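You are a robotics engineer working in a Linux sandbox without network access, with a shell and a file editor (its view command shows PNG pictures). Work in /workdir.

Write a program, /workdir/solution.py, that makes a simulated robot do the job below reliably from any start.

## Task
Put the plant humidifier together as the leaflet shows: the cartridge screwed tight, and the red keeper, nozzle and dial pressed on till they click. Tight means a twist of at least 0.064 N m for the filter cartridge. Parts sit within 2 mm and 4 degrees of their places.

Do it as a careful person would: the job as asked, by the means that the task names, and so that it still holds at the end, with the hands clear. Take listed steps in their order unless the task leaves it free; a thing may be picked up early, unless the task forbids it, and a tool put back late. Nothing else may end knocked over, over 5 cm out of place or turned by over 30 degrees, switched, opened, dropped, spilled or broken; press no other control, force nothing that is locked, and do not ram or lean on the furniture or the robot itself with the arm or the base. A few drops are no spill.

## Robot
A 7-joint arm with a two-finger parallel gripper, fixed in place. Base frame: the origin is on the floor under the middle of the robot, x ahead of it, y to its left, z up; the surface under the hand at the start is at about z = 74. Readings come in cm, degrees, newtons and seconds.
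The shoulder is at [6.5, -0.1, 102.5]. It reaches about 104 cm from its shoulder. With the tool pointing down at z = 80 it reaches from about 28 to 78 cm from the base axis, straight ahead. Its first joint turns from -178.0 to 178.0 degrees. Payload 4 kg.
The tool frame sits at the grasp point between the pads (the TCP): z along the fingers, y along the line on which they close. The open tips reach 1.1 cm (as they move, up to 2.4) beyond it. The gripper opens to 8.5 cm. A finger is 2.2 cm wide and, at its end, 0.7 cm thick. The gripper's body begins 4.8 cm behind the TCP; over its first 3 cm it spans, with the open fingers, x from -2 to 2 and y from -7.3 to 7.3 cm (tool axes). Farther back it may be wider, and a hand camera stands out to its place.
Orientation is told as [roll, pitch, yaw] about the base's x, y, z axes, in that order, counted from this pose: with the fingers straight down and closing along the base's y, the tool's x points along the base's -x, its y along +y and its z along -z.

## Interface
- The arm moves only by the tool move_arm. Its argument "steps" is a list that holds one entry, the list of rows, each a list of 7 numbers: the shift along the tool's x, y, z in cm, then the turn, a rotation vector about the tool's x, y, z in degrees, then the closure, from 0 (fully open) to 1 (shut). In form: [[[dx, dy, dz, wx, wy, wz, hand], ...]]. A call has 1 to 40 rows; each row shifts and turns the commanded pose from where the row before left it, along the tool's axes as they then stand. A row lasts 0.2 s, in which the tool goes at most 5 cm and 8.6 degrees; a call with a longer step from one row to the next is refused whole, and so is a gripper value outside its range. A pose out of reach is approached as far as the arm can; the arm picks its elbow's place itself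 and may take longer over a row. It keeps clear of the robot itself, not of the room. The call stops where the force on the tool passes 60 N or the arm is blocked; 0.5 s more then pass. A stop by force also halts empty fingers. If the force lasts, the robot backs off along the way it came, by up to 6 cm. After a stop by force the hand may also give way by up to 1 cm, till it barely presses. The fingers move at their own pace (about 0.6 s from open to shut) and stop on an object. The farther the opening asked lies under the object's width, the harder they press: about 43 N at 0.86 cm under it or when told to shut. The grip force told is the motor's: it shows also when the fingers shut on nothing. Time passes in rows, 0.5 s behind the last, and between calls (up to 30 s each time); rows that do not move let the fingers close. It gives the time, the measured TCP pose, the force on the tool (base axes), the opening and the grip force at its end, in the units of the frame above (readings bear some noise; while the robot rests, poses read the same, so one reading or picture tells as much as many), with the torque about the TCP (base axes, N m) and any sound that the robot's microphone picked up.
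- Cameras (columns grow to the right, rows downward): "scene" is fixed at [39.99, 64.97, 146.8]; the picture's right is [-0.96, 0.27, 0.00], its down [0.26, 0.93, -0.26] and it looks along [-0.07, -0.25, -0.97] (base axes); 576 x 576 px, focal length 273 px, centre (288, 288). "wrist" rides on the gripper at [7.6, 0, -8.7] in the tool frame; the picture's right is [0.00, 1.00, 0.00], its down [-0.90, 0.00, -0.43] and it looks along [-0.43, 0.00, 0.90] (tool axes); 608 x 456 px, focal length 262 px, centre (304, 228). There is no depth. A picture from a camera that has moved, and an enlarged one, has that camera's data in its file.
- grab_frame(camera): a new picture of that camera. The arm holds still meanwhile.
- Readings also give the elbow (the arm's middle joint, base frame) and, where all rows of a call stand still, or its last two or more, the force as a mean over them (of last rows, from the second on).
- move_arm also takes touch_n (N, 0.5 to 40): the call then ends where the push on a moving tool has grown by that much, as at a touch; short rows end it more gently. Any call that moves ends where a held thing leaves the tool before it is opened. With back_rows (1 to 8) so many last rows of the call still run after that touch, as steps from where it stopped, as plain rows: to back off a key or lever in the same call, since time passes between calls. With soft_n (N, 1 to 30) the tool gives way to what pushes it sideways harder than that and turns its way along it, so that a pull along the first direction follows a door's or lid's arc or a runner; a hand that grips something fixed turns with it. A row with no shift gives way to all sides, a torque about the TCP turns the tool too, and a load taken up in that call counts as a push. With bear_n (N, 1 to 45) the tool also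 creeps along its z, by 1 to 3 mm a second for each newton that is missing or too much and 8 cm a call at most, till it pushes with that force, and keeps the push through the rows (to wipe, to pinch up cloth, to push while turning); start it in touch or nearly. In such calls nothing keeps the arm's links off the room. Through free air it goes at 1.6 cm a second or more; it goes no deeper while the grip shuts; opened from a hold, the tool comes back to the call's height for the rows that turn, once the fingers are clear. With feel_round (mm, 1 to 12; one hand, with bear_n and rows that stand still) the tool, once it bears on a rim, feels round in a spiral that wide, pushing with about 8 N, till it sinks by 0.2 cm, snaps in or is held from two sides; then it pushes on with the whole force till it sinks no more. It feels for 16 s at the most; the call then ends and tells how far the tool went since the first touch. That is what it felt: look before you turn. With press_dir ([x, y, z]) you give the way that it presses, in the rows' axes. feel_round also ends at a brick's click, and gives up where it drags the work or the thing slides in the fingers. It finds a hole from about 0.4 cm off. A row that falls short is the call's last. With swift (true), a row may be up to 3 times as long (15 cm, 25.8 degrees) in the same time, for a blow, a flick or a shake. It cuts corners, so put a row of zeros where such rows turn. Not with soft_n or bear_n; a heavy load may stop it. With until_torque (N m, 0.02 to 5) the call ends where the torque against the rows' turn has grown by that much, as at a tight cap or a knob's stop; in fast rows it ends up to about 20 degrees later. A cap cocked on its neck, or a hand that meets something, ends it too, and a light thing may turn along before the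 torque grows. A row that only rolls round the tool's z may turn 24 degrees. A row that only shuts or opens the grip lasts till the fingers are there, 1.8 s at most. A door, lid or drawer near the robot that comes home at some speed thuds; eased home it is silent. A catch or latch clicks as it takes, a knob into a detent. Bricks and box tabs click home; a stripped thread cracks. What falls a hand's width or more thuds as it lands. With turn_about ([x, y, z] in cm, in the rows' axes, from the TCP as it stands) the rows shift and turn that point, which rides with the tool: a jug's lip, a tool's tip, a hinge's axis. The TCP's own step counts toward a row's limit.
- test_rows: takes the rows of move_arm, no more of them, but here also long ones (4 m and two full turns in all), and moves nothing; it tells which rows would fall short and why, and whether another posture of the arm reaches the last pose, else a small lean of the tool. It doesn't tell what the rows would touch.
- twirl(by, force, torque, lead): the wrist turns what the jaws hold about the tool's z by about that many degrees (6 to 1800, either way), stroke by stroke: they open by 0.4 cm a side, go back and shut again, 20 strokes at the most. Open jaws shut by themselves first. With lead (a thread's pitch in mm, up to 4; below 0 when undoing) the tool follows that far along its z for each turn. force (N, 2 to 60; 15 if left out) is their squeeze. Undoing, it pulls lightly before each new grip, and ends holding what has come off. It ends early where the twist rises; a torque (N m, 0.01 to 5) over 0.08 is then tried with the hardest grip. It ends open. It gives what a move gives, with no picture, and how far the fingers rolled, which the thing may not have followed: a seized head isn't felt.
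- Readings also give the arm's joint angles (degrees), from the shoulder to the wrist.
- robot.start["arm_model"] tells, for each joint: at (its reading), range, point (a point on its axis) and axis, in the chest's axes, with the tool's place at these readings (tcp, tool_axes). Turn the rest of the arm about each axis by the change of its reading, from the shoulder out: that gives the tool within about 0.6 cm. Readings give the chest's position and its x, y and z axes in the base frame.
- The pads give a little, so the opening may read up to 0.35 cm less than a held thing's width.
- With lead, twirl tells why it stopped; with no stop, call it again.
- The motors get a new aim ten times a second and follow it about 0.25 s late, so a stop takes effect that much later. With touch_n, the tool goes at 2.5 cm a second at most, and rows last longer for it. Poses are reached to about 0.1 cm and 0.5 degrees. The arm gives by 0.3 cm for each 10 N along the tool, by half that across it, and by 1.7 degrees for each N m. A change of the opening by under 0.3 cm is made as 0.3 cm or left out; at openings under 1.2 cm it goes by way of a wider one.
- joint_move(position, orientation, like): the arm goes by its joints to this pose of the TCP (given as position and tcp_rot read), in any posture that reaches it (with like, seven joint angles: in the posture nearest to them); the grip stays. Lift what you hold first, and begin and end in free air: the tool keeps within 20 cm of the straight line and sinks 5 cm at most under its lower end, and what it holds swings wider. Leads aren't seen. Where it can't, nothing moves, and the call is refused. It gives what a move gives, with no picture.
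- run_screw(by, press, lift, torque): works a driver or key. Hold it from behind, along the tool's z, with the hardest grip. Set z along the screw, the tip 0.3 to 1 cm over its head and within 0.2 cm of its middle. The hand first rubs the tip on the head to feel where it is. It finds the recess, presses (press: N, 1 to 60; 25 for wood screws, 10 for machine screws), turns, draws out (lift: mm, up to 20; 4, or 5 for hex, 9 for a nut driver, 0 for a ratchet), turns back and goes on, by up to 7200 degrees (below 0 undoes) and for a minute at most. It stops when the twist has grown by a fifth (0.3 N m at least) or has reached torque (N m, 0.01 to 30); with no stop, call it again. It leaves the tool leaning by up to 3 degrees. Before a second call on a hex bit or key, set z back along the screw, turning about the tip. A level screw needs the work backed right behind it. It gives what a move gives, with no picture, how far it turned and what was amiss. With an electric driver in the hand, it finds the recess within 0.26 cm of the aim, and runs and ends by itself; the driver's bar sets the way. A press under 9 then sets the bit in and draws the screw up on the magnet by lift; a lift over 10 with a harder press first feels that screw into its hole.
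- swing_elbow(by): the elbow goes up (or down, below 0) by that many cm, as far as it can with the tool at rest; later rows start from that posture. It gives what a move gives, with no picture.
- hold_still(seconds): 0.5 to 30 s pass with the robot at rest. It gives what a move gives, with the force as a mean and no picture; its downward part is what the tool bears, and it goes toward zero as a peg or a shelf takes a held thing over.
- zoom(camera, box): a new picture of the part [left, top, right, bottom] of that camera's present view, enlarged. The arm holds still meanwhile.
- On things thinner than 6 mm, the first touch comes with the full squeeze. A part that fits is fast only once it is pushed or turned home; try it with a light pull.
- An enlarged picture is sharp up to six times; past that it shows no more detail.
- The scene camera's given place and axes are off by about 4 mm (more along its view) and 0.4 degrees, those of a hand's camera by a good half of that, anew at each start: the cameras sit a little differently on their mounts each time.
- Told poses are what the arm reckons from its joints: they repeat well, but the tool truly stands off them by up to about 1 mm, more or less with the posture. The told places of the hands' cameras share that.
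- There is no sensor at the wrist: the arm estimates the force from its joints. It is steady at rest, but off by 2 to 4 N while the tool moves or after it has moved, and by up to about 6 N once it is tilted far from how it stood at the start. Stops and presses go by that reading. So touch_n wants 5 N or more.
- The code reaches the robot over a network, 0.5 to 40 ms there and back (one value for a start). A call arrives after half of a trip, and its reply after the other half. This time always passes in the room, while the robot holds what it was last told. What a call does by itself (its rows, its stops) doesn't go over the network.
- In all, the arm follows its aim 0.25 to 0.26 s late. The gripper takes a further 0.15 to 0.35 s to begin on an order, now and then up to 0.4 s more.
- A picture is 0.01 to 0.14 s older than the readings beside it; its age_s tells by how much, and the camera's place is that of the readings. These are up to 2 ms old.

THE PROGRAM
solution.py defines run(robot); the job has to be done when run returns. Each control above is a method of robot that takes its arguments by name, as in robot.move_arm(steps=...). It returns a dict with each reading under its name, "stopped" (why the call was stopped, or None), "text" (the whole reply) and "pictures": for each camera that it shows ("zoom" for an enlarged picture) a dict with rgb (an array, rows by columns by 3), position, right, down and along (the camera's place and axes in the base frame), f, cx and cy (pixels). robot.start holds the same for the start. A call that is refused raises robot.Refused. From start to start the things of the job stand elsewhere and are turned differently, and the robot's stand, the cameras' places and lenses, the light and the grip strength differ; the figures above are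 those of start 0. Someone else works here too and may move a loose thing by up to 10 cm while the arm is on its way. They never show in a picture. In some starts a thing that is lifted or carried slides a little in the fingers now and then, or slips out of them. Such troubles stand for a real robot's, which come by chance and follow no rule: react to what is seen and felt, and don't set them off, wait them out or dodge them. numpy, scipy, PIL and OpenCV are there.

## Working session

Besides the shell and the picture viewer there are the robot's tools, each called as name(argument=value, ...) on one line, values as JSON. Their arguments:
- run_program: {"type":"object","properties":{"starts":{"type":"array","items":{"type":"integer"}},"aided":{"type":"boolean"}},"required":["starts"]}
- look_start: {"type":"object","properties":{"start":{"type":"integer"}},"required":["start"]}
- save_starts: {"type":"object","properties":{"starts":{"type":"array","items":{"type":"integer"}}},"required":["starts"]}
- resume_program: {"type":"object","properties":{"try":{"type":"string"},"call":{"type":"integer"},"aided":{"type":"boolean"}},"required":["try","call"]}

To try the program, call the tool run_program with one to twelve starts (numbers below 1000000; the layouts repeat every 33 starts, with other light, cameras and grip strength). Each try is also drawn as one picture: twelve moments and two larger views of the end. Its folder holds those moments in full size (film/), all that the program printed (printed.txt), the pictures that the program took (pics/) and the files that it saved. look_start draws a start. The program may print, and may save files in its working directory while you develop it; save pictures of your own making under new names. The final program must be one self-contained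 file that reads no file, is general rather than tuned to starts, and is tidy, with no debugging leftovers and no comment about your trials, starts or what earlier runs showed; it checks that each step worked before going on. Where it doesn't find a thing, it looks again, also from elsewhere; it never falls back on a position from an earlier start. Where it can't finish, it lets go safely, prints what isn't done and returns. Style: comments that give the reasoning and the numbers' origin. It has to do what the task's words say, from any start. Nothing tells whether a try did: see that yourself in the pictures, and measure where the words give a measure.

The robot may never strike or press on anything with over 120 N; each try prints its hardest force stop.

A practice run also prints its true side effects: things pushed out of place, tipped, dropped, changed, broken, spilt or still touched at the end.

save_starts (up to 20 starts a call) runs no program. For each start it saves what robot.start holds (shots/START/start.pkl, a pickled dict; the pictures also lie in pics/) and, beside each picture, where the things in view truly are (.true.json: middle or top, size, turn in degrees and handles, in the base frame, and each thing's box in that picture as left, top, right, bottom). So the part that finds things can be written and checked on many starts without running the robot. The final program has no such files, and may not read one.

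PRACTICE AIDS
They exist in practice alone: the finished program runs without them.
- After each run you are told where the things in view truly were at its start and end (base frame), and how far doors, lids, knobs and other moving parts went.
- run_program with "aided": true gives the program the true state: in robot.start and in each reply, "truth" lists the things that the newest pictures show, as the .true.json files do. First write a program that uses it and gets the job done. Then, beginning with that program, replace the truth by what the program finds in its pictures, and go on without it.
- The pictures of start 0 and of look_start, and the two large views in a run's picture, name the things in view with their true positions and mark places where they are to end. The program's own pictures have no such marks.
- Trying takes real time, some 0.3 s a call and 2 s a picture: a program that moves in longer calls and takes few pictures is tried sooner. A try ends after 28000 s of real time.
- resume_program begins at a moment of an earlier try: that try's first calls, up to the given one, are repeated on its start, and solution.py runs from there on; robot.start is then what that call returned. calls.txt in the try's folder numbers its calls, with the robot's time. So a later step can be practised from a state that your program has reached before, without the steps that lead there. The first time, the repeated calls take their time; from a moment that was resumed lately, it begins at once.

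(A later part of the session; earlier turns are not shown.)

run_program(starts=[131,132,133,134,135,136,137,138,139,140,141,142], aided=true)

```text
start 131: the program ran to its end; ended at 992 s after 600 calls; force stops 0; side effects: none; picture: runs/039_start131/film.png
truly, at the start (base frame, cm): humidifier base middle [46.4, 41.8, 77.0], turned -42.0 degrees; float ring middle [32.9, 31.1, 74.7], turned -126.0 degrees; humidifier tank middle [36.1, 56.8, 79.0], turned -46.0 degrees; mist pipe middle [65.5, 34.8, 81.5], turned 139.0 degrees; tank lid middle [55.6, 32.0, 75.4], turned 135.0 degrees; float keeper middle [38.8, 27.8, 74.7], turned 121.0 degrees; filter cartridge middle [25.2, 59.8, 75.3], turned -85.0 degrees; mist nozzle middle [47.3, 15.7, 75.3], turned 24.0 degrees; mist dial middle [46.5, 24.1, 74.9], turned 18.0 degrees; heat sink middle [10.0, 62.0, 75.5], turned 135.0 degrees; thumb knob middle [22.4, 66.0, 75.3], turned 135.0 degrees; heat sink middle [15.5, 67.5, 75.5], turned 135.0 degrees; light module middle [1.7, 61.4, 74.9], turned 135.0 degrees; thumb knob middle [27.7, 71.3, 75.3], turned 135.0 degrees; lamp shade middle [20.8, 73.1, 76.2], turned 135.0 degrees
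truly, at the end (base frame, cm): humidifier base middle [46.4, 42.0, 77.0], turned -45.0 degrees; humidifier tank middle [48.1, 43.8, 83.4], turned -63.0 degrees; mist pipe middle [48.1, 43.7, 84.9], turned 152.0 degrees; tank lid middle [48.1, 43.7, 89.1], turned 117.0 degrees; mist nozzle middle [48.1, 43.7, 92.8], turned 49.0 degrees; mist dial middle [41.8, 37.5, 77.8], turned -101.0 degrees; heat sink middle [10.0, 62.0, 75.5], turned 135.0 degrees; thumb knob middle [22.4, 66.0, 75.3], turned 135.0 degrees; heat sink middle [15.5, 67.5, 75.5], turned 135.0 degrees
The humidifier is put together.

start 132: the program ran to its end; ended at 903 s after 543 calls; force stops 0; side effects: none; picture: runs/039_start132/film.png
truly, at the start (base frame, cm): humidifier base middle [35.5, 51.0, 77.0], turned -48.0 degrees; float ring middle [21.0, 43.7, 74.7], turned -84.0 degrees; humidifier tank middle [28.3, 64.7, 79.0], turned 41.0 degrees; mist pipe middle [64.3, 35.1, 81.5], turned 152.0 degrees; tank lid middle [45.0, 34.4, 75.4], turned 16.0 degrees; float keeper middle [21.9, 57.1, 74.7], turned 119.0 degrees; filter cartridge middle [40.3, 23.3, 75.3], turned 123.0 degrees; mist nozzle middle [53.3, 47.1, 75.3], turned -151.0 degrees; mist dial middle [69.9, 48.2, 74.9], turned -4.0 degrees; heat sink middle [6.4, 65.5, 75.5], turned 135.0 degrees; thumb knob middle [18.9, 69.5, 75.3], turned 135.0 degrees; heat sink middle [12.0, 71.1, 75.5], turned 135.0 degrees; light module middle [-1.8, 64.9, 74.9], turned 135.0 degrees; thumb knob middle [24.2, 74.8, 75.3], turned 135.0 degrees; lamp shade middle [17.3, 76.7, 76.2], turned 135.0 degrees
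truly, at the end (base frame, cm): humidifier base middle [35.5, 51.2, 77.0], turned -53.0 degrees; humidifier tank middle [37.4, 52.6, 83.4], turned 28.0 degrees; mist pipe middle [37.4, 52.6, 84.9], turned -177.0 degrees; tank lid middle [37.4, 52.6, 89.1], turned 33.0 degrees; mist nozzle middle [37.4, 52.6, 92.8], turned -134.0 degrees; mist dial middle [30.4, 47.3, 77.8], turned -82.0 degrees; heat sink middle [6.4, 65.5, 75.5], turned 135.0 degrees; thumb knob middle [18.9, 69.5, 75.3], turned 135.0 degrees; light module middle [-1.8, 64.9, 74.9], turned 135.0 degrees; heat sink middle [12.0, 71.1, 75.5], turned 135.0 degrees
The humidifier is put together.

start 133: the program ran to its end; ended at 1048 s after 643 calls; force stops 0; side effects: none; picture: runs/039_start133/film.png
truly, at the start (base frame, cm): humidifier base middle [54.2, 38.2, 77.0], turned 134.0 degrees; float ring middle [37.1, 37.4, 74.7], turned 131.0 degrees; humidifier tank middle [41.9, 45.9, 79.0], turned 146.0 degrees; mist pipe middle [75.5, 35.0, 81.5], turned 138.0 degrees; tank lid middle [59.0, 18.2, 75.4], turned -127.0 degrees; filter cartridge middle [35.2, 27.2, 75.3], turned -109.0 degrees; mist nozzle middle [62.4, 32.3, 75.3], turned 160.0 degrees; mist dial middle [51.4, 23.4, 74.9], turned 137.0 degrees; white name label middle [75.0, 7.8, 78.7], turned -45.0 degrees; purple name label middle [79.2, 12.0, 78.7], turned -45.0 degrees; purple corm cup middle [79.8, 0.1, 77.6], turned -125.0 degrees; label holder middle [77.1, 9.9, 75.5], turned -45.0 degrees
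truly, at the end (base frame, cm): humidifier base middle [49.2, 33.6, 77.0], turned -85.0 degrees; humidifier tank middle [51.7, 33.8, 83.4], turned 131.0 degrees; mist pipe middle [51.7, 33.8, 84.9], turned 117.0 degrees; tank lid middle [51.7, 33.8, 89.1], turned -108.0 degrees; mist nozzle middle [51.7, 33.8, 92.8], turned 165.0 degrees; mist dial middle [42.9, 33.1, 77.8], turned -27.0 degrees; heat sink middle [13.5, 58.5, 75.5], turned 135.0 degrees; thumb knob middle [26.0, 62.4, 75.3], turned 135.0 degrees; heat sink middle [19.0, 64.0, 75.5], turned 135.0 degrees; light module middle [5.2, 57.8, 74.9], turned 135.0 degrees
The humidifier is put together.

start 134: the program ran to its end; ended at 1109 s after 682 calls; force stops 0; side effects: none; picture: runs/039_start134/film.png
truly, at the start (base frame, cm): humidifier base middle [43.1, 50.1, 77.0], turned -45.0 degrees; float ring middle [38.9, 36.6, 74.7], turned -81.0 degrees; humidifier tank middle [36.2, 63.3, 79.0], turned -128.0 degrees; mist pipe middle [63.4, 41.1, 81.5], turned 116.0 degrees; tank lid middle [46.9, 30.2, 75.4], turned -131.0 degrees; float keeper middle [39.3, 24.2, 74.7], turned -5.0 degrees; filter cartridge middle [33.7, 42.6, 75.3], turned -49.0 degrees; mist nozzle middle [27.2, 56.6, 75.3], turned -104.0 degrees; mist dial middle [17.9, 41.1, 74.9], turned -93.0 degrees; white name label middle [67.9, 14.8, 78.7], turned -45.0 degrees; purple name label middle [72.1, 19.1, 78.7], turned -45.0 degrees; label holder middle [70.0, 17.0, 75.5], turned -45.0 degrees; purple corm cup middle [72.7, 7.2, 77.6], turned -125.0 degrees; white corm cup middle [79.1, 13.6, 77.6], turned 175.0 degrees; white corm cup middle [78.5, 1.4, 77.6], turned 135.0 degrees; purple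 corm cup middle [84.9, 7.8, 77.6], turned -85.0 degrees
truly, at the end (base frame, cm): humidifier base middle [43.2, 50.2, 77.0], turned -48.0 degrees; humidifier tank middle [44.9, 51.7, 83.4], turned -139.0 degrees; mist pipe middle [45.0, 51.7, 84.9], turned 133.0 degrees; tank lid middle [44.9, 51.7, 89.1], turned -112.0 degrees; mist nozzle middle [45.0, 51.7, 92.8], turned -25.0 degrees; mist dial middle [38.4, 45.9, 77.8], turned 8.0 degrees; heat sink middle [6.4, 65.5, 75.5], turned 135.0 degrees; thumb knob middle [18.9, 69.5, 75.3], turned 135.0 degrees
At the float ring: the lid has been moved.
At the nozzle: the nozzle slipped out of the fingers.
The humidifier is put together.

start 135: the program ran to its end; ended at 2615 s after 1557 calls; force stops 0; side effects: hu dial on the floor; picture: runs/039_start135/film.png
truly, at the start (base frame, cm): humidifier base middle [27.7, 38.6, 77.0], turned -134.0 degrees; float ring middle [57.3, 38.7, 74.7], turned 49.0 degrees; humidifier tank middle [42.6, 42.5, 79.0], turned -136.0 degrees; mist pipe middle [62.2, 18.3, 81.5], turned 133.0 degrees; tank lid middle [55.0, 26.4, 75.4], turned -129.0 degrees; filter cartridge middle [39.4, 26.6, 75.3], turned 133.0 degrees; mist nozzle middle [65.9, 32.6, 75.3], turned 42.0 degrees; mist dial middle [43.7, 19.1, 74.9], turned -69.0 degrees; white name label middle [71.4, 4.2, 78.7], turned -45.0 degrees; purple corm cup middle [76.2, -3.4, 77.6], turned -125.0 degrees; purple name label middle [75.7, 8.5, 78.7], turned -45.0 degrees; label holder middle [73.5, 6.4, 75.5], turned -45.0 degrees; white corm cup middle [82.0, -9.2, 77.6], turned 135.0 degrees; white corm cup middle [82.6, 3.0, 77.6], turned 175.0 degrees; purple corm cup middle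 [88.4, -2.8, 77.6], turned -85.0 degrees
truly, at the end (base frame, cm): humidifier base middle [28.0, 38.5, 77.0], turned -140.0 degrees; humidifier tank middle [29.5, 36.7, 83.4], turned -134.0 degrees; tank lid middle [29.5, 36.7, 89.1], turned -98.0 degrees; mist nozzle middle [29.5, 36.7, 92.8], turned 70.0 degrees; heat sink middle [10.0, 54.9, 75.5], turned 135.0 degrees; thumb knob middle [22.4, 58.9, 75.3], turned 135.0 degrees; heat sink middle [15.5, 60.5, 75.5], turned 135.0 degrees; light module middle [1.7, 54.3, 74.9], turned 135.0 degrees; thumb knob middle [27.7, 64.2, 75.3], turned 135.0 degrees; lamp shade middle [20.8, 66.0, 76.2], turned 135.0 degrees
At the cartridge: the tank has been moved.
At the dial: the dial slipped out of the fingers.
At the dial: the dial is nowhere to be seen.
At the dial: the dial is nowhere to be seen.
At the dial: the dial is nowhere to be seen.
At the dial: the dial is nowhere to be seen.
At the dial: the dial is nowhere to be seen.
At the dial: the dial is nowhere to be seen.
At the dial: the dial is nowhere to be seen.
At the dial: the dial is nowhere to be seen.
At the dial: the dial is nowhere to be seen.
At the dial: the dial is nowhere to be seen.
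At the dial: the dial is nowhere to be seen.
At the dial: the dial is nowhere to be seen.
At the dial: the dial is nowhere to be seen.
At the dial: the dial is nowhere to be seen.
At the dial: the dial is nowhere to be seen.
At the dial: the dial is nowhere to be seen.
At the dial: the dial is nowhere to be seen.
Not done: dial.

start 136: the program ran to its end; ended at 1094 s after 657 calls; force stops 0; side effects: none; picture: runs/039_start136/film.png
truly, at the start (base frame, cm): humidifier base middle [59.1, 40.4, 77.0], turned -55.0 degrees; float ring middle [47.4, 32.1, 74.7], turned 11.0 degrees; humidifier tank middle [44.0, 51.6, 79.0], turned 37.0 degrees; mist pipe middle [78.8, 39.3, 81.5], turned 164.0 degrees; tank lid middle [70.1, 22.1, 75.4], turned 27.0 degrees; float keeper middle [48.8, 25.0, 74.7], turned 151.0 degrees; filter cartridge middle [39.1, 40.7, 75.3], turned -57.0 degrees; mist nozzle middle [55.7, 17.6, 75.3], turned -159.0 degrees; mist dial middle [73.0, 48.9, 74.9], turned 161.0 degrees; heat sink middle [24.1, 62.0, 75.5], turned 135.0 degrees; light module middle [15.8, 61.4, 74.9], turned 135.0 degrees; thumb knob middle [36.6, 66.0, 75.3], turned 135.0 degrees; heat sink middle [29.6, 67.5, 75.5], turned 135.0 degrees
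truly, at the end (base frame, cm): humidifier base middle [59.2, 40.7, 77.0], turned -60.0 degrees; humidifier tank middle [61.3, 41.9, 83.4], turned 19.0 degrees; tank lid middle [61.2, 41.8, 89.1], turned 45.0 degrees; mist nozzle middle [61.3, 41.9, 92.8], turned 159.0 degrees; mist dial middle [53.7, 37.6, 77.8], turned -93.0 degrees
At the cartridge: the cartridge has been moved.
The humidifier is put together.

start 137: the program ran to its end; ended at 907 s after 541 calls; force stops 0; side effects: none; picture: runs/039_start137/film.png
truly, at the start (base frame, cm): humidifier base middle [52.4, 40.1, 77.0], turned -38.0 degrees; float ring middle [55.9, 15.6, 74.7], turned -54.0 degrees; humidifier tank middle [39.9, 58.1, 79.0], turned 28.0 degrees; mist pipe middle [69.9, 38.6, 81.5], turned 165.0 degrees; tank lid middle [62.1, 29.2, 75.4], turned 133.0 degrees; float keeper middle [37.5, 34.5, 74.7], turned -150.0 degrees; filter cartridge middle [42.9, 28.6, 75.3], turned -168.0 degrees; mist nozzle middle [53.7, 23.9, 75.3], turned -70.0 degrees; mist dial middle [28.9, 52.3, 74.9], turned 93.0 degrees; white name label middle [78.5, 11.3, 78.7], turned -45.0 degrees; purple name label middle [82.7, 15.6, 78.7], turned -45.0 degrees
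truly, at the end (base frame, cm): humidifier base middle [52.4, 40.1, 77.0], turned -41.0 degrees; humidifier tank middle [54.0, 41.9, 83.4], turned 10.0 degrees; mist pipe middle [53.9, 42.0, 84.9], turned 168.0 degrees; tank lid middle [54.0, 41.9, 89.1], turned 147.0 degrees; mist nozzle middle [53.9, 42.0, 92.8], turned -61.0 degrees; mist dial middle [48.2, 35.3, 77.8], turned 67.0 degrees
The humidifier is put together.

start 138: the program ran to its end; ended at 1024 s after 621 calls; force stops 0; side effects: none; picture: runs/039_start138/film.png
truly, at the start (base frame, cm): humidifier base middle [42.8, 45.4, 77.0], turned -35.0 degrees; float ring middle [29.3, 47.6, 74.7], turned -72.0 degrees; humidifier tank middle [33.3, 60.5, 79.0], turned -60.0 degrees; mist pipe middle [62.0, 39.5, 81.5], turned 134.0 degrees; tank lid middle [52.5, 34.4, 75.4], turned 135.0 degrees; float keeper middle [43.3, 30.1, 74.7], turned 36.0 degrees; filter cartridge middle [16.7, 59.1, 75.3], turned 68.0 degrees; mist nozzle middle [47.9, 24.5, 75.3], turned 6.0 degrees; mist dial middle [33.6, 29.6, 74.9], turned 27.0 degrees; light module middle [-1.8, 64.9, 74.9], turned 135.0 degrees; heat sink middle [6.4, 65.5, 75.5], turned 135.0 degrees; heat sink middle [12.0, 71.1, 75.5], turned 135.0 degrees; thumb knob middle [18.9, 69.5, 75.3], turned 135.0 degrees; pot saucer middle [-9.5, 76.7, 75.7], turned -45.0 degrees; lamp shade middle [17.3, 76.7, 76.2], turned 135.0 degrees; thumb knob middle [24.2, 74.8, 75.3], turned 135.0 degrees
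truly, at the end (base frame, cm): humidifier base middle [42.9, 45.8, 77.0], turned -42.0 degrees; humidifier tank middle [44.5, 47.6, 83.4], turned -75.0 degrees; mist pipe middle [44.5, 47.6, 84.9], turned 152.0 degrees; tank lid middle [44.5, 47.6, 89.1], turned 153.0 degrees; mist nozzle middle [44.5, 47.6, 92.8], turned 15.0 degrees; mist dial middle [38.6, 41.0, 77.8], turned -180.0 degrees; heat sink middle [6.4, 65.5, 75.5], turned 135.0 degrees; thumb knob middle [18.9, 69.5, 75.3], turned 135.0 degrees
At the lid: the lid slipped out of the fingers.
The humidifier is put together.

start 139: the program ran to its end; ended at 1030 s after 631 calls; force stops 0; side effects: none; picture: runs/039_start139/film.png
truly, at the start (base frame, cm): humidifier base middle [44.0, 39.4, 77.0], turned -46.0 degrees; float ring middle [31.4, 29.5, 74.7], turned 160.0 degrees; humidifier tank middle [29.2, 53.5, 79.0], turned 84.0 degrees; mist pipe middle [67.6, 38.9, 81.5], turned 110.0 degrees; tank lid middle [57.6, 28.3, 75.4], turned 120.0 degrees; float keeper middle [58.0, 44.1, 74.7], turned -7.0 degrees; filter cartridge middle [39.8, 47.8, 75.3], turned -51.0 degrees; mist nozzle middle [74.6, 44.1, 75.3], turned -25.0 degrees; mist dial middle [46.2, 25.2, 74.9], turned 173.0 degrees; heat sink middle [10.0, 62.0, 75.5], turned 135.0 degrees; light module middle [1.7, 61.4, 74.9], turned 135.0 degrees
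truly, at the end (base frame, cm): humidifier base middle [41.1, 36.8, 77.0], turned -92.0 degrees; humidifier tank middle [43.5, 36.7, 83.4], turned 64.0 degrees; mist pipe middle [43.5, 36.7, 84.9], turned 122.0 degrees; tank lid middle [43.5, 36.7, 89.1], turned 135.0 degrees; mist nozzle middle [43.5, 36.7, 92.8], turned -61.0 degrees; mist dial middle [34.7, 37.0, 77.8], turned -18.0 degrees; heat sink middle [10.0, 62.0, 75.5], turned 135.0 degrees; thumb knob middle [22.4, 66.0, 75.3], turned 135.0 degrees; heat sink middle [15.5, 67.5, 75.5], turned 135.0 degrees; light module middle [1.7, 61.4, 74.9], turned 135.0 degrees
The humidifier is put together.

start 140: the program ran to its end; ended at 922 s after 559 calls; force stops 0; side effects: none; picture: runs/039_start140/film.png
truly, at the start (base frame, cm): humidifier base middle [52.1, 38.2, 77.0], turned -18.0 degrees; float ring middle [30.6, 48.4, 74.7], turned -111.0 degrees; humidifier tank middle [40.5, 60.4, 79.0], turned -129.0 degrees; mist pipe middle [69.4, 27.1, 81.5], turned 134.0 degrees; tank lid middle [59.8, 20.3, 75.4], turned 151.0 degrees; float keeper middle [45.2, 14.4, 74.7], turned 145.0 degrees; filter cartridge middle [17.0, 51.3, 75.3], turned 152.0 degrees; mist nozzle middle [30.5, 36.9, 75.3], turned 120.0 degrees; mist dial middle [40.0, 30.4, 74.9], turned 60.0 degrees
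truly, at the end (base frame, cm): humidifier base middle [52.0, 38.5, 77.0], turned -25.0 degrees; humidifier tank middle [53.0, 40.7, 83.4], turned -149.0 degrees; mist pipe middle [53.0, 40.7, 84.9], turned 152.0 degrees; tank lid middle [53.0, 40.7, 89.1], turned 171.0 degrees; mist nozzle middle [53.0, 40.7, 92.8], turned 104.0 degrees; mist dial middle [49.2, 32.8, 77.8], turned -6.0 degrees
The humidifier is put together.

start 141: the program ran to its end; ended at 1157 s after 703 calls; force stops 0; side effects: none; picture: runs/039_start141/film.png
truly, at the start (base frame, cm): humidifier base middle [42.6, 46.4, 77.0], turned 144.0 degrees; float ring middle [25.2, 48.9, 74.7], turned -151.0 degrees; humidifier tank middle [32.4, 64.0, 79.0], turned 31.0 degrees; mist pipe middle [69.1, 40.4, 81.5], turned 142.0 degrees; tank lid middle [52.2, 34.3, 75.4], turned 133.0 degrees; float keeper middle [13.7, 60.3, 74.7], turned -103.0 degrees; filter cartridge middle [33.7, 30.1, 75.3], turned -24.0 degrees; mist nozzle middle [40.5, 24.4, 75.3], turned 133.0 degrees; mist dial middle [49.1, 22.2, 74.9], turned 71.0 degrees
truly, at the end (base frame, cm): humidifier base middle [41.4, 45.4, 77.0], turned 41.0 degrees; humidifier tank middle [39.9, 47.2, 83.4], turned 18.0 degrees; mist pipe middle [39.9, 47.2, 84.9], turned 162.0 degrees; tank lid middle [39.9, 47.2, 89.1], turned 151.0 degrees; mist nozzle middle [39.9, 47.2, 92.8], turned 153.0 degrees; mist dial middle [45.7, 40.6, 77.8], turned 45.0 degrees; white name label middle [67.9, 14.8, 78.7], turned -45.0 degrees; purple name label middle [72.1, 19.1, 78.7], turned -45.0 degrees; label holder middle [70.0, 17.0, 75.5], turned -45.0 degrees
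At the float ring: the base is not where it was.
At the float ring: the base slipped out of the fingers.
At the dial: the dial slipped out of the fingers.
The humidifier is put together.

start 142: the program ran to its end; ended at 987 s after 599 calls; force stops 0; side effects: none; picture: runs/039_start142/film.png
truly, at the start (base frame, cm): humidifier base middle [48.0, 44.6, 77.0], turned -36.0 degrees; float ring middle [33.3, 40.6, 74.7], turned -15.0 degrees; humidifier tank middle [36.8, 61.7, 79.0], turned -117.0 degrees; mist pipe middle [69.4, 35.0, 81.5], turned 104.0 degrees; tank lid middle [59.9, 26.6, 75.4], turned -63.0 degrees; float keeper middle [47.5, 23.5, 74.7], turned -151.0 degrees; filter cartridge middle [56.7, 37.4, 75.3], turned -140.0 degrees; mist nozzle middle [63.6, 43.2, 75.3], turned -164.0 degrees; mist dial middle [37.4, 35.1, 74.9], turned 161.0 degrees; white name label middle [75.0, 14.8, 78.7], turned -45.0 degrees; purple name label middle [79.2, 19.1, 78.7], turned -45.0 degrees; label holder middle [77.1, 17.0, 75.5], turned -45.0 degrees; purple corm cup middle [79.8, 7.2, 77.6], turned -125.0 degrees
truly, at the end (base frame, cm): humidifier base middle [48.0, 45.4, 77.0], turned -45.0 degrees; humidifier tank middle [49.6, 47.2, 83.4], turned -133.0 degrees; mist pipe middle [49.6, 47.1, 84.9], turned 123.0 degrees; tank lid middle [49.6, 47.1, 89.1], turned -42.0 degrees; mist nozzle middle [49.6, 47.1, 92.8], turned -140.0 degrees; mist dial middle [43.5, 40.9, 77.8], turned -108.0 degrees; heat sink middle [13.5, 65.5, 75.5], turned 135.0 degrees; thumb knob middle [26.0, 69.5, 75.3], turned 135.0 degrees
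The humidifier is put together.
```

```bash
cd /workdir; awk '/DONE nozzle/{f=1} f' runs/039_start135/log.txt | cut -c1-250 | head -16; cat dev/t_carry.py; grep -h "left the tool" runs/03[1-9]*/log.txt | cut -c1-50,100-220 | head -40
```

```text
 510 DONE nozzle 849.40
 511   measure #142 nozzle sup 0.69 fill 0.95/0.00 moved [-0.09 -0.06  0.  ] turn 0.0 ERR [-0.04 -0.01 -0.  ] ang 0 tilt 0
 514   station 60.85 52.00 -45.45 missing []
 515   measure #144 dial sup 0.86 fill 1.00/0.00 moved [ 0.08 -0.01  0.  ] turn 0.0 ERR [-0.01 -0.05 -0.05] ang 0 tilt 0
 518   station 50.92 41.82 -0.47 missing []
 519   measure #146 base sup 0.62 fill 0.00/0.00 moved [-0.57 -0.09  0.  ] turn 0.6 ERR [-0.68 -0.07 -0.05] ang 1 tilt 0
 519 move dial 0.46 tilt -15.00 None
 523   across 8 [36. 28. 15. 75. -6. 92.  6.] off [ 9.  0. 15.  1. -6.  0.  6.]
 528   measure #149 dial sup 0.71 fill 1.00/0.00 moved [-0.05  0.02  0.  ] turn 0.0 ERR [-0.06 -0.03 -0.05] ang 0 tilt 0
 534   took dial 2.55 41.40 miss [-0.08  0.02 -0.  ]
 534   inward 4 10.61 14.85 [3.9  2.25 1.5 ]
 536   peek 0 0 2
 537    < 895.80 [47.68, 21.5, 98.71] [0.0, -15.0, -153.0] F [1.0, -0.3, -0.9] M [-0.04, -0.01, 0.03] w 1.56 0.10 ['heard: thud', 'stopped in row 27: the held thing left the tool; the commanded pose is now the measured one']
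 538    < 897.00 [47.69, 21.5, 98.7] [0.0, -15.0, -153.0] F [0.96, -0.36, -0.98] M [-0.03, -0.03, 0.04] w 1.56 0.00 ['heard: thud']
 540 TROUBLE the dial slipped out of the fingers 
 542   across 11 [ 89.  18.  18.  97.  25.  52. -73.] off [14.  0. 18.  0. -7. -3.  6.]
import sys; argv=sys.argv; sys.argv=argv[:1]
exec(open('/workdir/dev/t_fuzz.py').read().split("if __name__")[0])
ims=[]
for d in argv[1:]:
    b=first_bench(d); g=b.ground
    im=np.zeros((*g.to_edge.shape,3),np.uint8); im[g.to_edge>0]=(200,200,190); im[g.to_edge>INLAND]=(225,225,215); im[g.to_clutter<0]=(90,90,90)
    K=3; im=cv2.resize(im,None,fx=K,fy=K,interpolation=cv2.INTER_NEAREST); px=lambda p:tuple(int(v) for v in (p[:2]+120)/.5*K)
    for p in b.kit.values(): cv2.circle(im,px(p.middle),int(p.radius*2*K),(0,0,0),1)
    out=[]
    for part in b.steps:
        for i in range(7):
            move=b.base_move() or b.fetching(part) or b.next_move(part)
            p=move.part; grip=relative(move.grasp.hand,p.pose); b.place(p,None); balls=np.vstack([hand_balls(p.waist),placed(p.balls,grip)])
            way=b.inward(move.grasp.hand,balls) if p.rolls else []; start=([move.grasp.hand]+way)[-1]
            if move.berth: goal,drop=berthed(p,grip,move.berth); legs=b.route(start,raised(goal,2),balls,2.,0)
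            else: h=b.seating(p,grip)[1]; goal=holding(grip,p.mouth+1.2*Z,h); legs=b.route(start,goal,balls,2.,0)
            path=[move.grasp.hand,*way,*legs[0],*legs[1],*legs[2]]
            pts=np.array([compose(q,grip)[0]+compose(q,grip)[1][:,2]*p.height/2 for q in path]); hs=np.array([placed(p.balls,compose(q,grip))[:,2].min()-.5-74 for q in path])
            for a,c,hh in zip(pts,pts[1:],hs[1:]): cv2.line(im,px(a),px(c),(0,160,0) if hh<4.6 else (255,140,0) if hh<10 else (255,0,0),2)
            e=g.inland(pts); j=np.argmin(e-np.minimum(hs,12)); out.append('%s %.0f>%.0f(%d) e%.0f/h%.0f'%(p.name[:3],e[0],e[len(way)],len(way),e[j],hs[j]))
            if move.berth: foot,axes=compose(goal,grip); b.place(p,(foot-drop*Z,upright_or_flat(axes)))
            else: b.place(p,(p.seat,np.eye(3))); p.seated=p.done=True; break
    print(d[5:],' | '.join(out),flush=True)
    cv2.circle(im,px(SHOULDER),8,(0,0,255),-1)
    ims.append(im[px(np.array([0,-25]))[1]:px(np.array([0,95]))[1],px(np.array([-10,0]))[0]:px(np.array([100,0]))[0]][::-1])
mont(ims,'/workdir/v/a.png',3,.75)
 220    < 321.20 [19.99, 50.53, 82.91] [0.0, 60.2,7] w 1.56 0.00 ['stopped in row 36: the held thing left the tool; the commanded pose is now the measured one']
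 352    < 527.50 [45.74, 41.56, 88.06] [-0.8, 5.7, w 1.19 0.00 ['stopped in row 18: the held thing left the tool; the commanded pose is now the measured one']
 506    < 750.80 [41.4, 36.86, 86.0] [-0.2, 0.1, -.19 0.00 ['stopped in row 8: the held thing left the tool; the commanded pose is now the measured one']
 533    < 794.60 [39.89, 47.77, 86.65] [0.1, -0.1, w 1.19 0.10 ['stopped in row 25: the held thing left the tool; the commanded pose is now the measured one']
 437    < 765.10 [72.65, 48.37, 81.75] [-0.1, 30.1 w 1.64 0.00 ['stopped in row 7: the held thing left the tool; the commanded pose is now the measured one']
 503    < 875.50 [43.86, 51.51, 89.49] [-0.1, 10.0] w 2.52 0.00 ['stopped in row 6: the held thing left the tool; the commanded pose is now the measured one']
 676    < 1125.70 [69.9, 22.03, 94.77] [0.0, 15.2,] w 3.23 0.00 ['heard: thud', 'stopped in row 18: the held thing left the tool; the commanded pose is now the measured on
 482    < 774.50 [63.36, 39.54, 106.82] [0.1, 15.45] w 1.63 0.10 ['heard: thud, thud', 'stopped in row 20: the held thing left the tool; the commanded pose is now the meas
 197    < 289.20 [48.49, 64.85, 84.63] [0.0, 35.2,7] w 0.32 0.00 ['stopped in row 11: the held thing left the tool; the commanded pose is now the measured one']
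 227    < 341.10 [50.11, 57.77, 85.12] [-2.2, 16.7] w 0.43 0.10 ['heard: thud', 'stopped in row 28: the held thing left the tool; the commanded pose is now the measured on
 365    < 629.10 [39.78, 41.97, 92.15] [0.0, 0.3, ] w 2.51 0.00 ['heard: thud', 'stopped in row 16: the held thing left the tool; the commanded pose is now the measured on
 395    < 670.80 [40.55, 43.15, 90.38] [-0.3, 0.0,] w 2.51 0.00 ['stopped in row 7: the held thing left the tool; the commanded pose is now the measured one']
 427    < 717.20 [41.01, 40.95, 92.07] [-0.1, -0.11] w 2.51 0.10 ['stopped in row 12: the held thing left the tool; the commanded pose is now the measured one']
 438    < 755.30 [52.56, 34.43, 86.09] [-0.1, 0.2,3.20 0.10 ['stopped in row 9: the held thing left the tool; the commanded pose is now the measured one']
 279    < 533.10 [18.15, 57.04, 79.76] [45.7, 15.841] w 1.56 0.00 ['stopped in row 30: the held thing left the tool; the commanded pose is now the measured one']
  78    < 117.10 [47.61, 41.94, 81.99] [0.0, 0.0, w 1.16 0.00 ['stopped in row 6: the held thing left the tool; the commanded pose is now the measured one']
 267    < 409.40 [55.83, 22.86, 78.9] [-32.4, -37.3] w 1.60 0.00 ['stopped in row 23: the held thing left the tool; the commanded pose is now the measured one']
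 171    < 246.60 [25.03, 53.59, 83.94] [0.1, -0.1,] w 0.38 0.10 ['stopped in row 14: the held thing left the tool; the commanded pose is now the measured one']
 457    < 765.60 [52.18, 34.22, 90.99] [-0.2, 0.1,9] w 3.20 0.00 ['heard: thud', 'stopped in row 14: the held thing left the tool; the commanded pose is now the measured o
 590    < 964.50 [49.29, 32.8, 82.02] [0.0, -19.9,9] w 1.57 0.20 ['stopped in row 5: the held thing left the tool; the commanded pose is now the measured one']
 444    < 738.70 [51.67, 31.53, 84.86] [-0.2, 0.1,] w 3.19 0.00 ['stopped in row 8: the held thing left the tool; the commanded pose is now the measured one']
 394    < 678.50 [67.91, 26.25, 87.9] [-0.2, 5.2, ] w 3.24 0.20 ['stopped in row 11: the held thing left the tool; the commanded pose is now the measured one']
 283    < 497.80 [22.45, 50.1, 91.93] [0.1, 0.3, - w 2.54 0.00 ['stopped in row 14: the held thing left the tool; the commanded pose is now the measured one']
 182    < 258.90 [39.27, 34.99, 80.26] [-38.3, -22 -0.25] w 1.40 0.10 ['stopped in row 11: the held thing left the tool; the commanded pose is now the measured one']
  85    < 120.10 [46.58, 39.55, 82.08] [0.1, 0.5, w 1.24 0.10 ['stopped in row 18: the held thing left the tool; the commanded pose is now the measured one']
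 580    < 1000.40 [59.03, 17.6, 81.31] [-0.2, -14..26] w 1.56 0.10 ['stopped in row 24: the held thing left the tool; the commanded pose is now the measured one']
 610    < 1077.30 [34.35, 48.5, 96.7] [0.2, 40.0, w 1.56 0.00 ['heard: thud', 'stopped in row 17: the held thing left the tool; the commanded pose is now the measured one'
 720    < 1275.90 [32.4, 48.95, 83.62] [0.0, -14.8.25] w 1.44 0.00 ['stopped in row 6: the held thing left the tool; the commanded pose is now the measured one']
  75    < 113.10 [39.43, 33.4, 78.39] [-0.1, -5.1,] w 1.21 0.10 ['stopped in row 2: the held thing left the tool; the commanded pose is now the measured one']
 112    < 180.70 [55.32, 20.35, 79.68] [0.3, 0.2, 2] w 1.19 0.10 ['stopped in row 12: the held thing left the tool; the commanded pose is now the measured one']
 463    < 774.10 [27.73, 56.24, 96.29] [0.1, 5.0,  2.38 0.00 ['heard: thud', 'stopped in row 21: the held thing left the tool; the commanded pose is now the measured one']
 537    < 895.80 [47.68, 21.5, 98.71] [0.0, -15.0,3] w 1.56 0.10 ['heard: thud', 'stopped in row 27: the held thing left the tool; the commanded pose is now the measured o
 427    < 738.10 [52.59, 34.46, 83.31] [0.2, 0.1,  w 3.20 0.10 ['stopped in row 6: the held thing left the tool; the commanded pose is now the measured one']
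  93    < 138.90 [39.43, 46.27, 82.11] [-0.4, 0.0, w 1.16 0.00 ['stopped in row 20: the held thing left the tool; the commanded pose is now the measured one']
 541    < 895.80 [45.64, 30.18, 86.13] [0.0, -19.9w 1.64 0.00 ['stopped in row 10: the held thing left the tool; the commanded pose is now the measured one']
```

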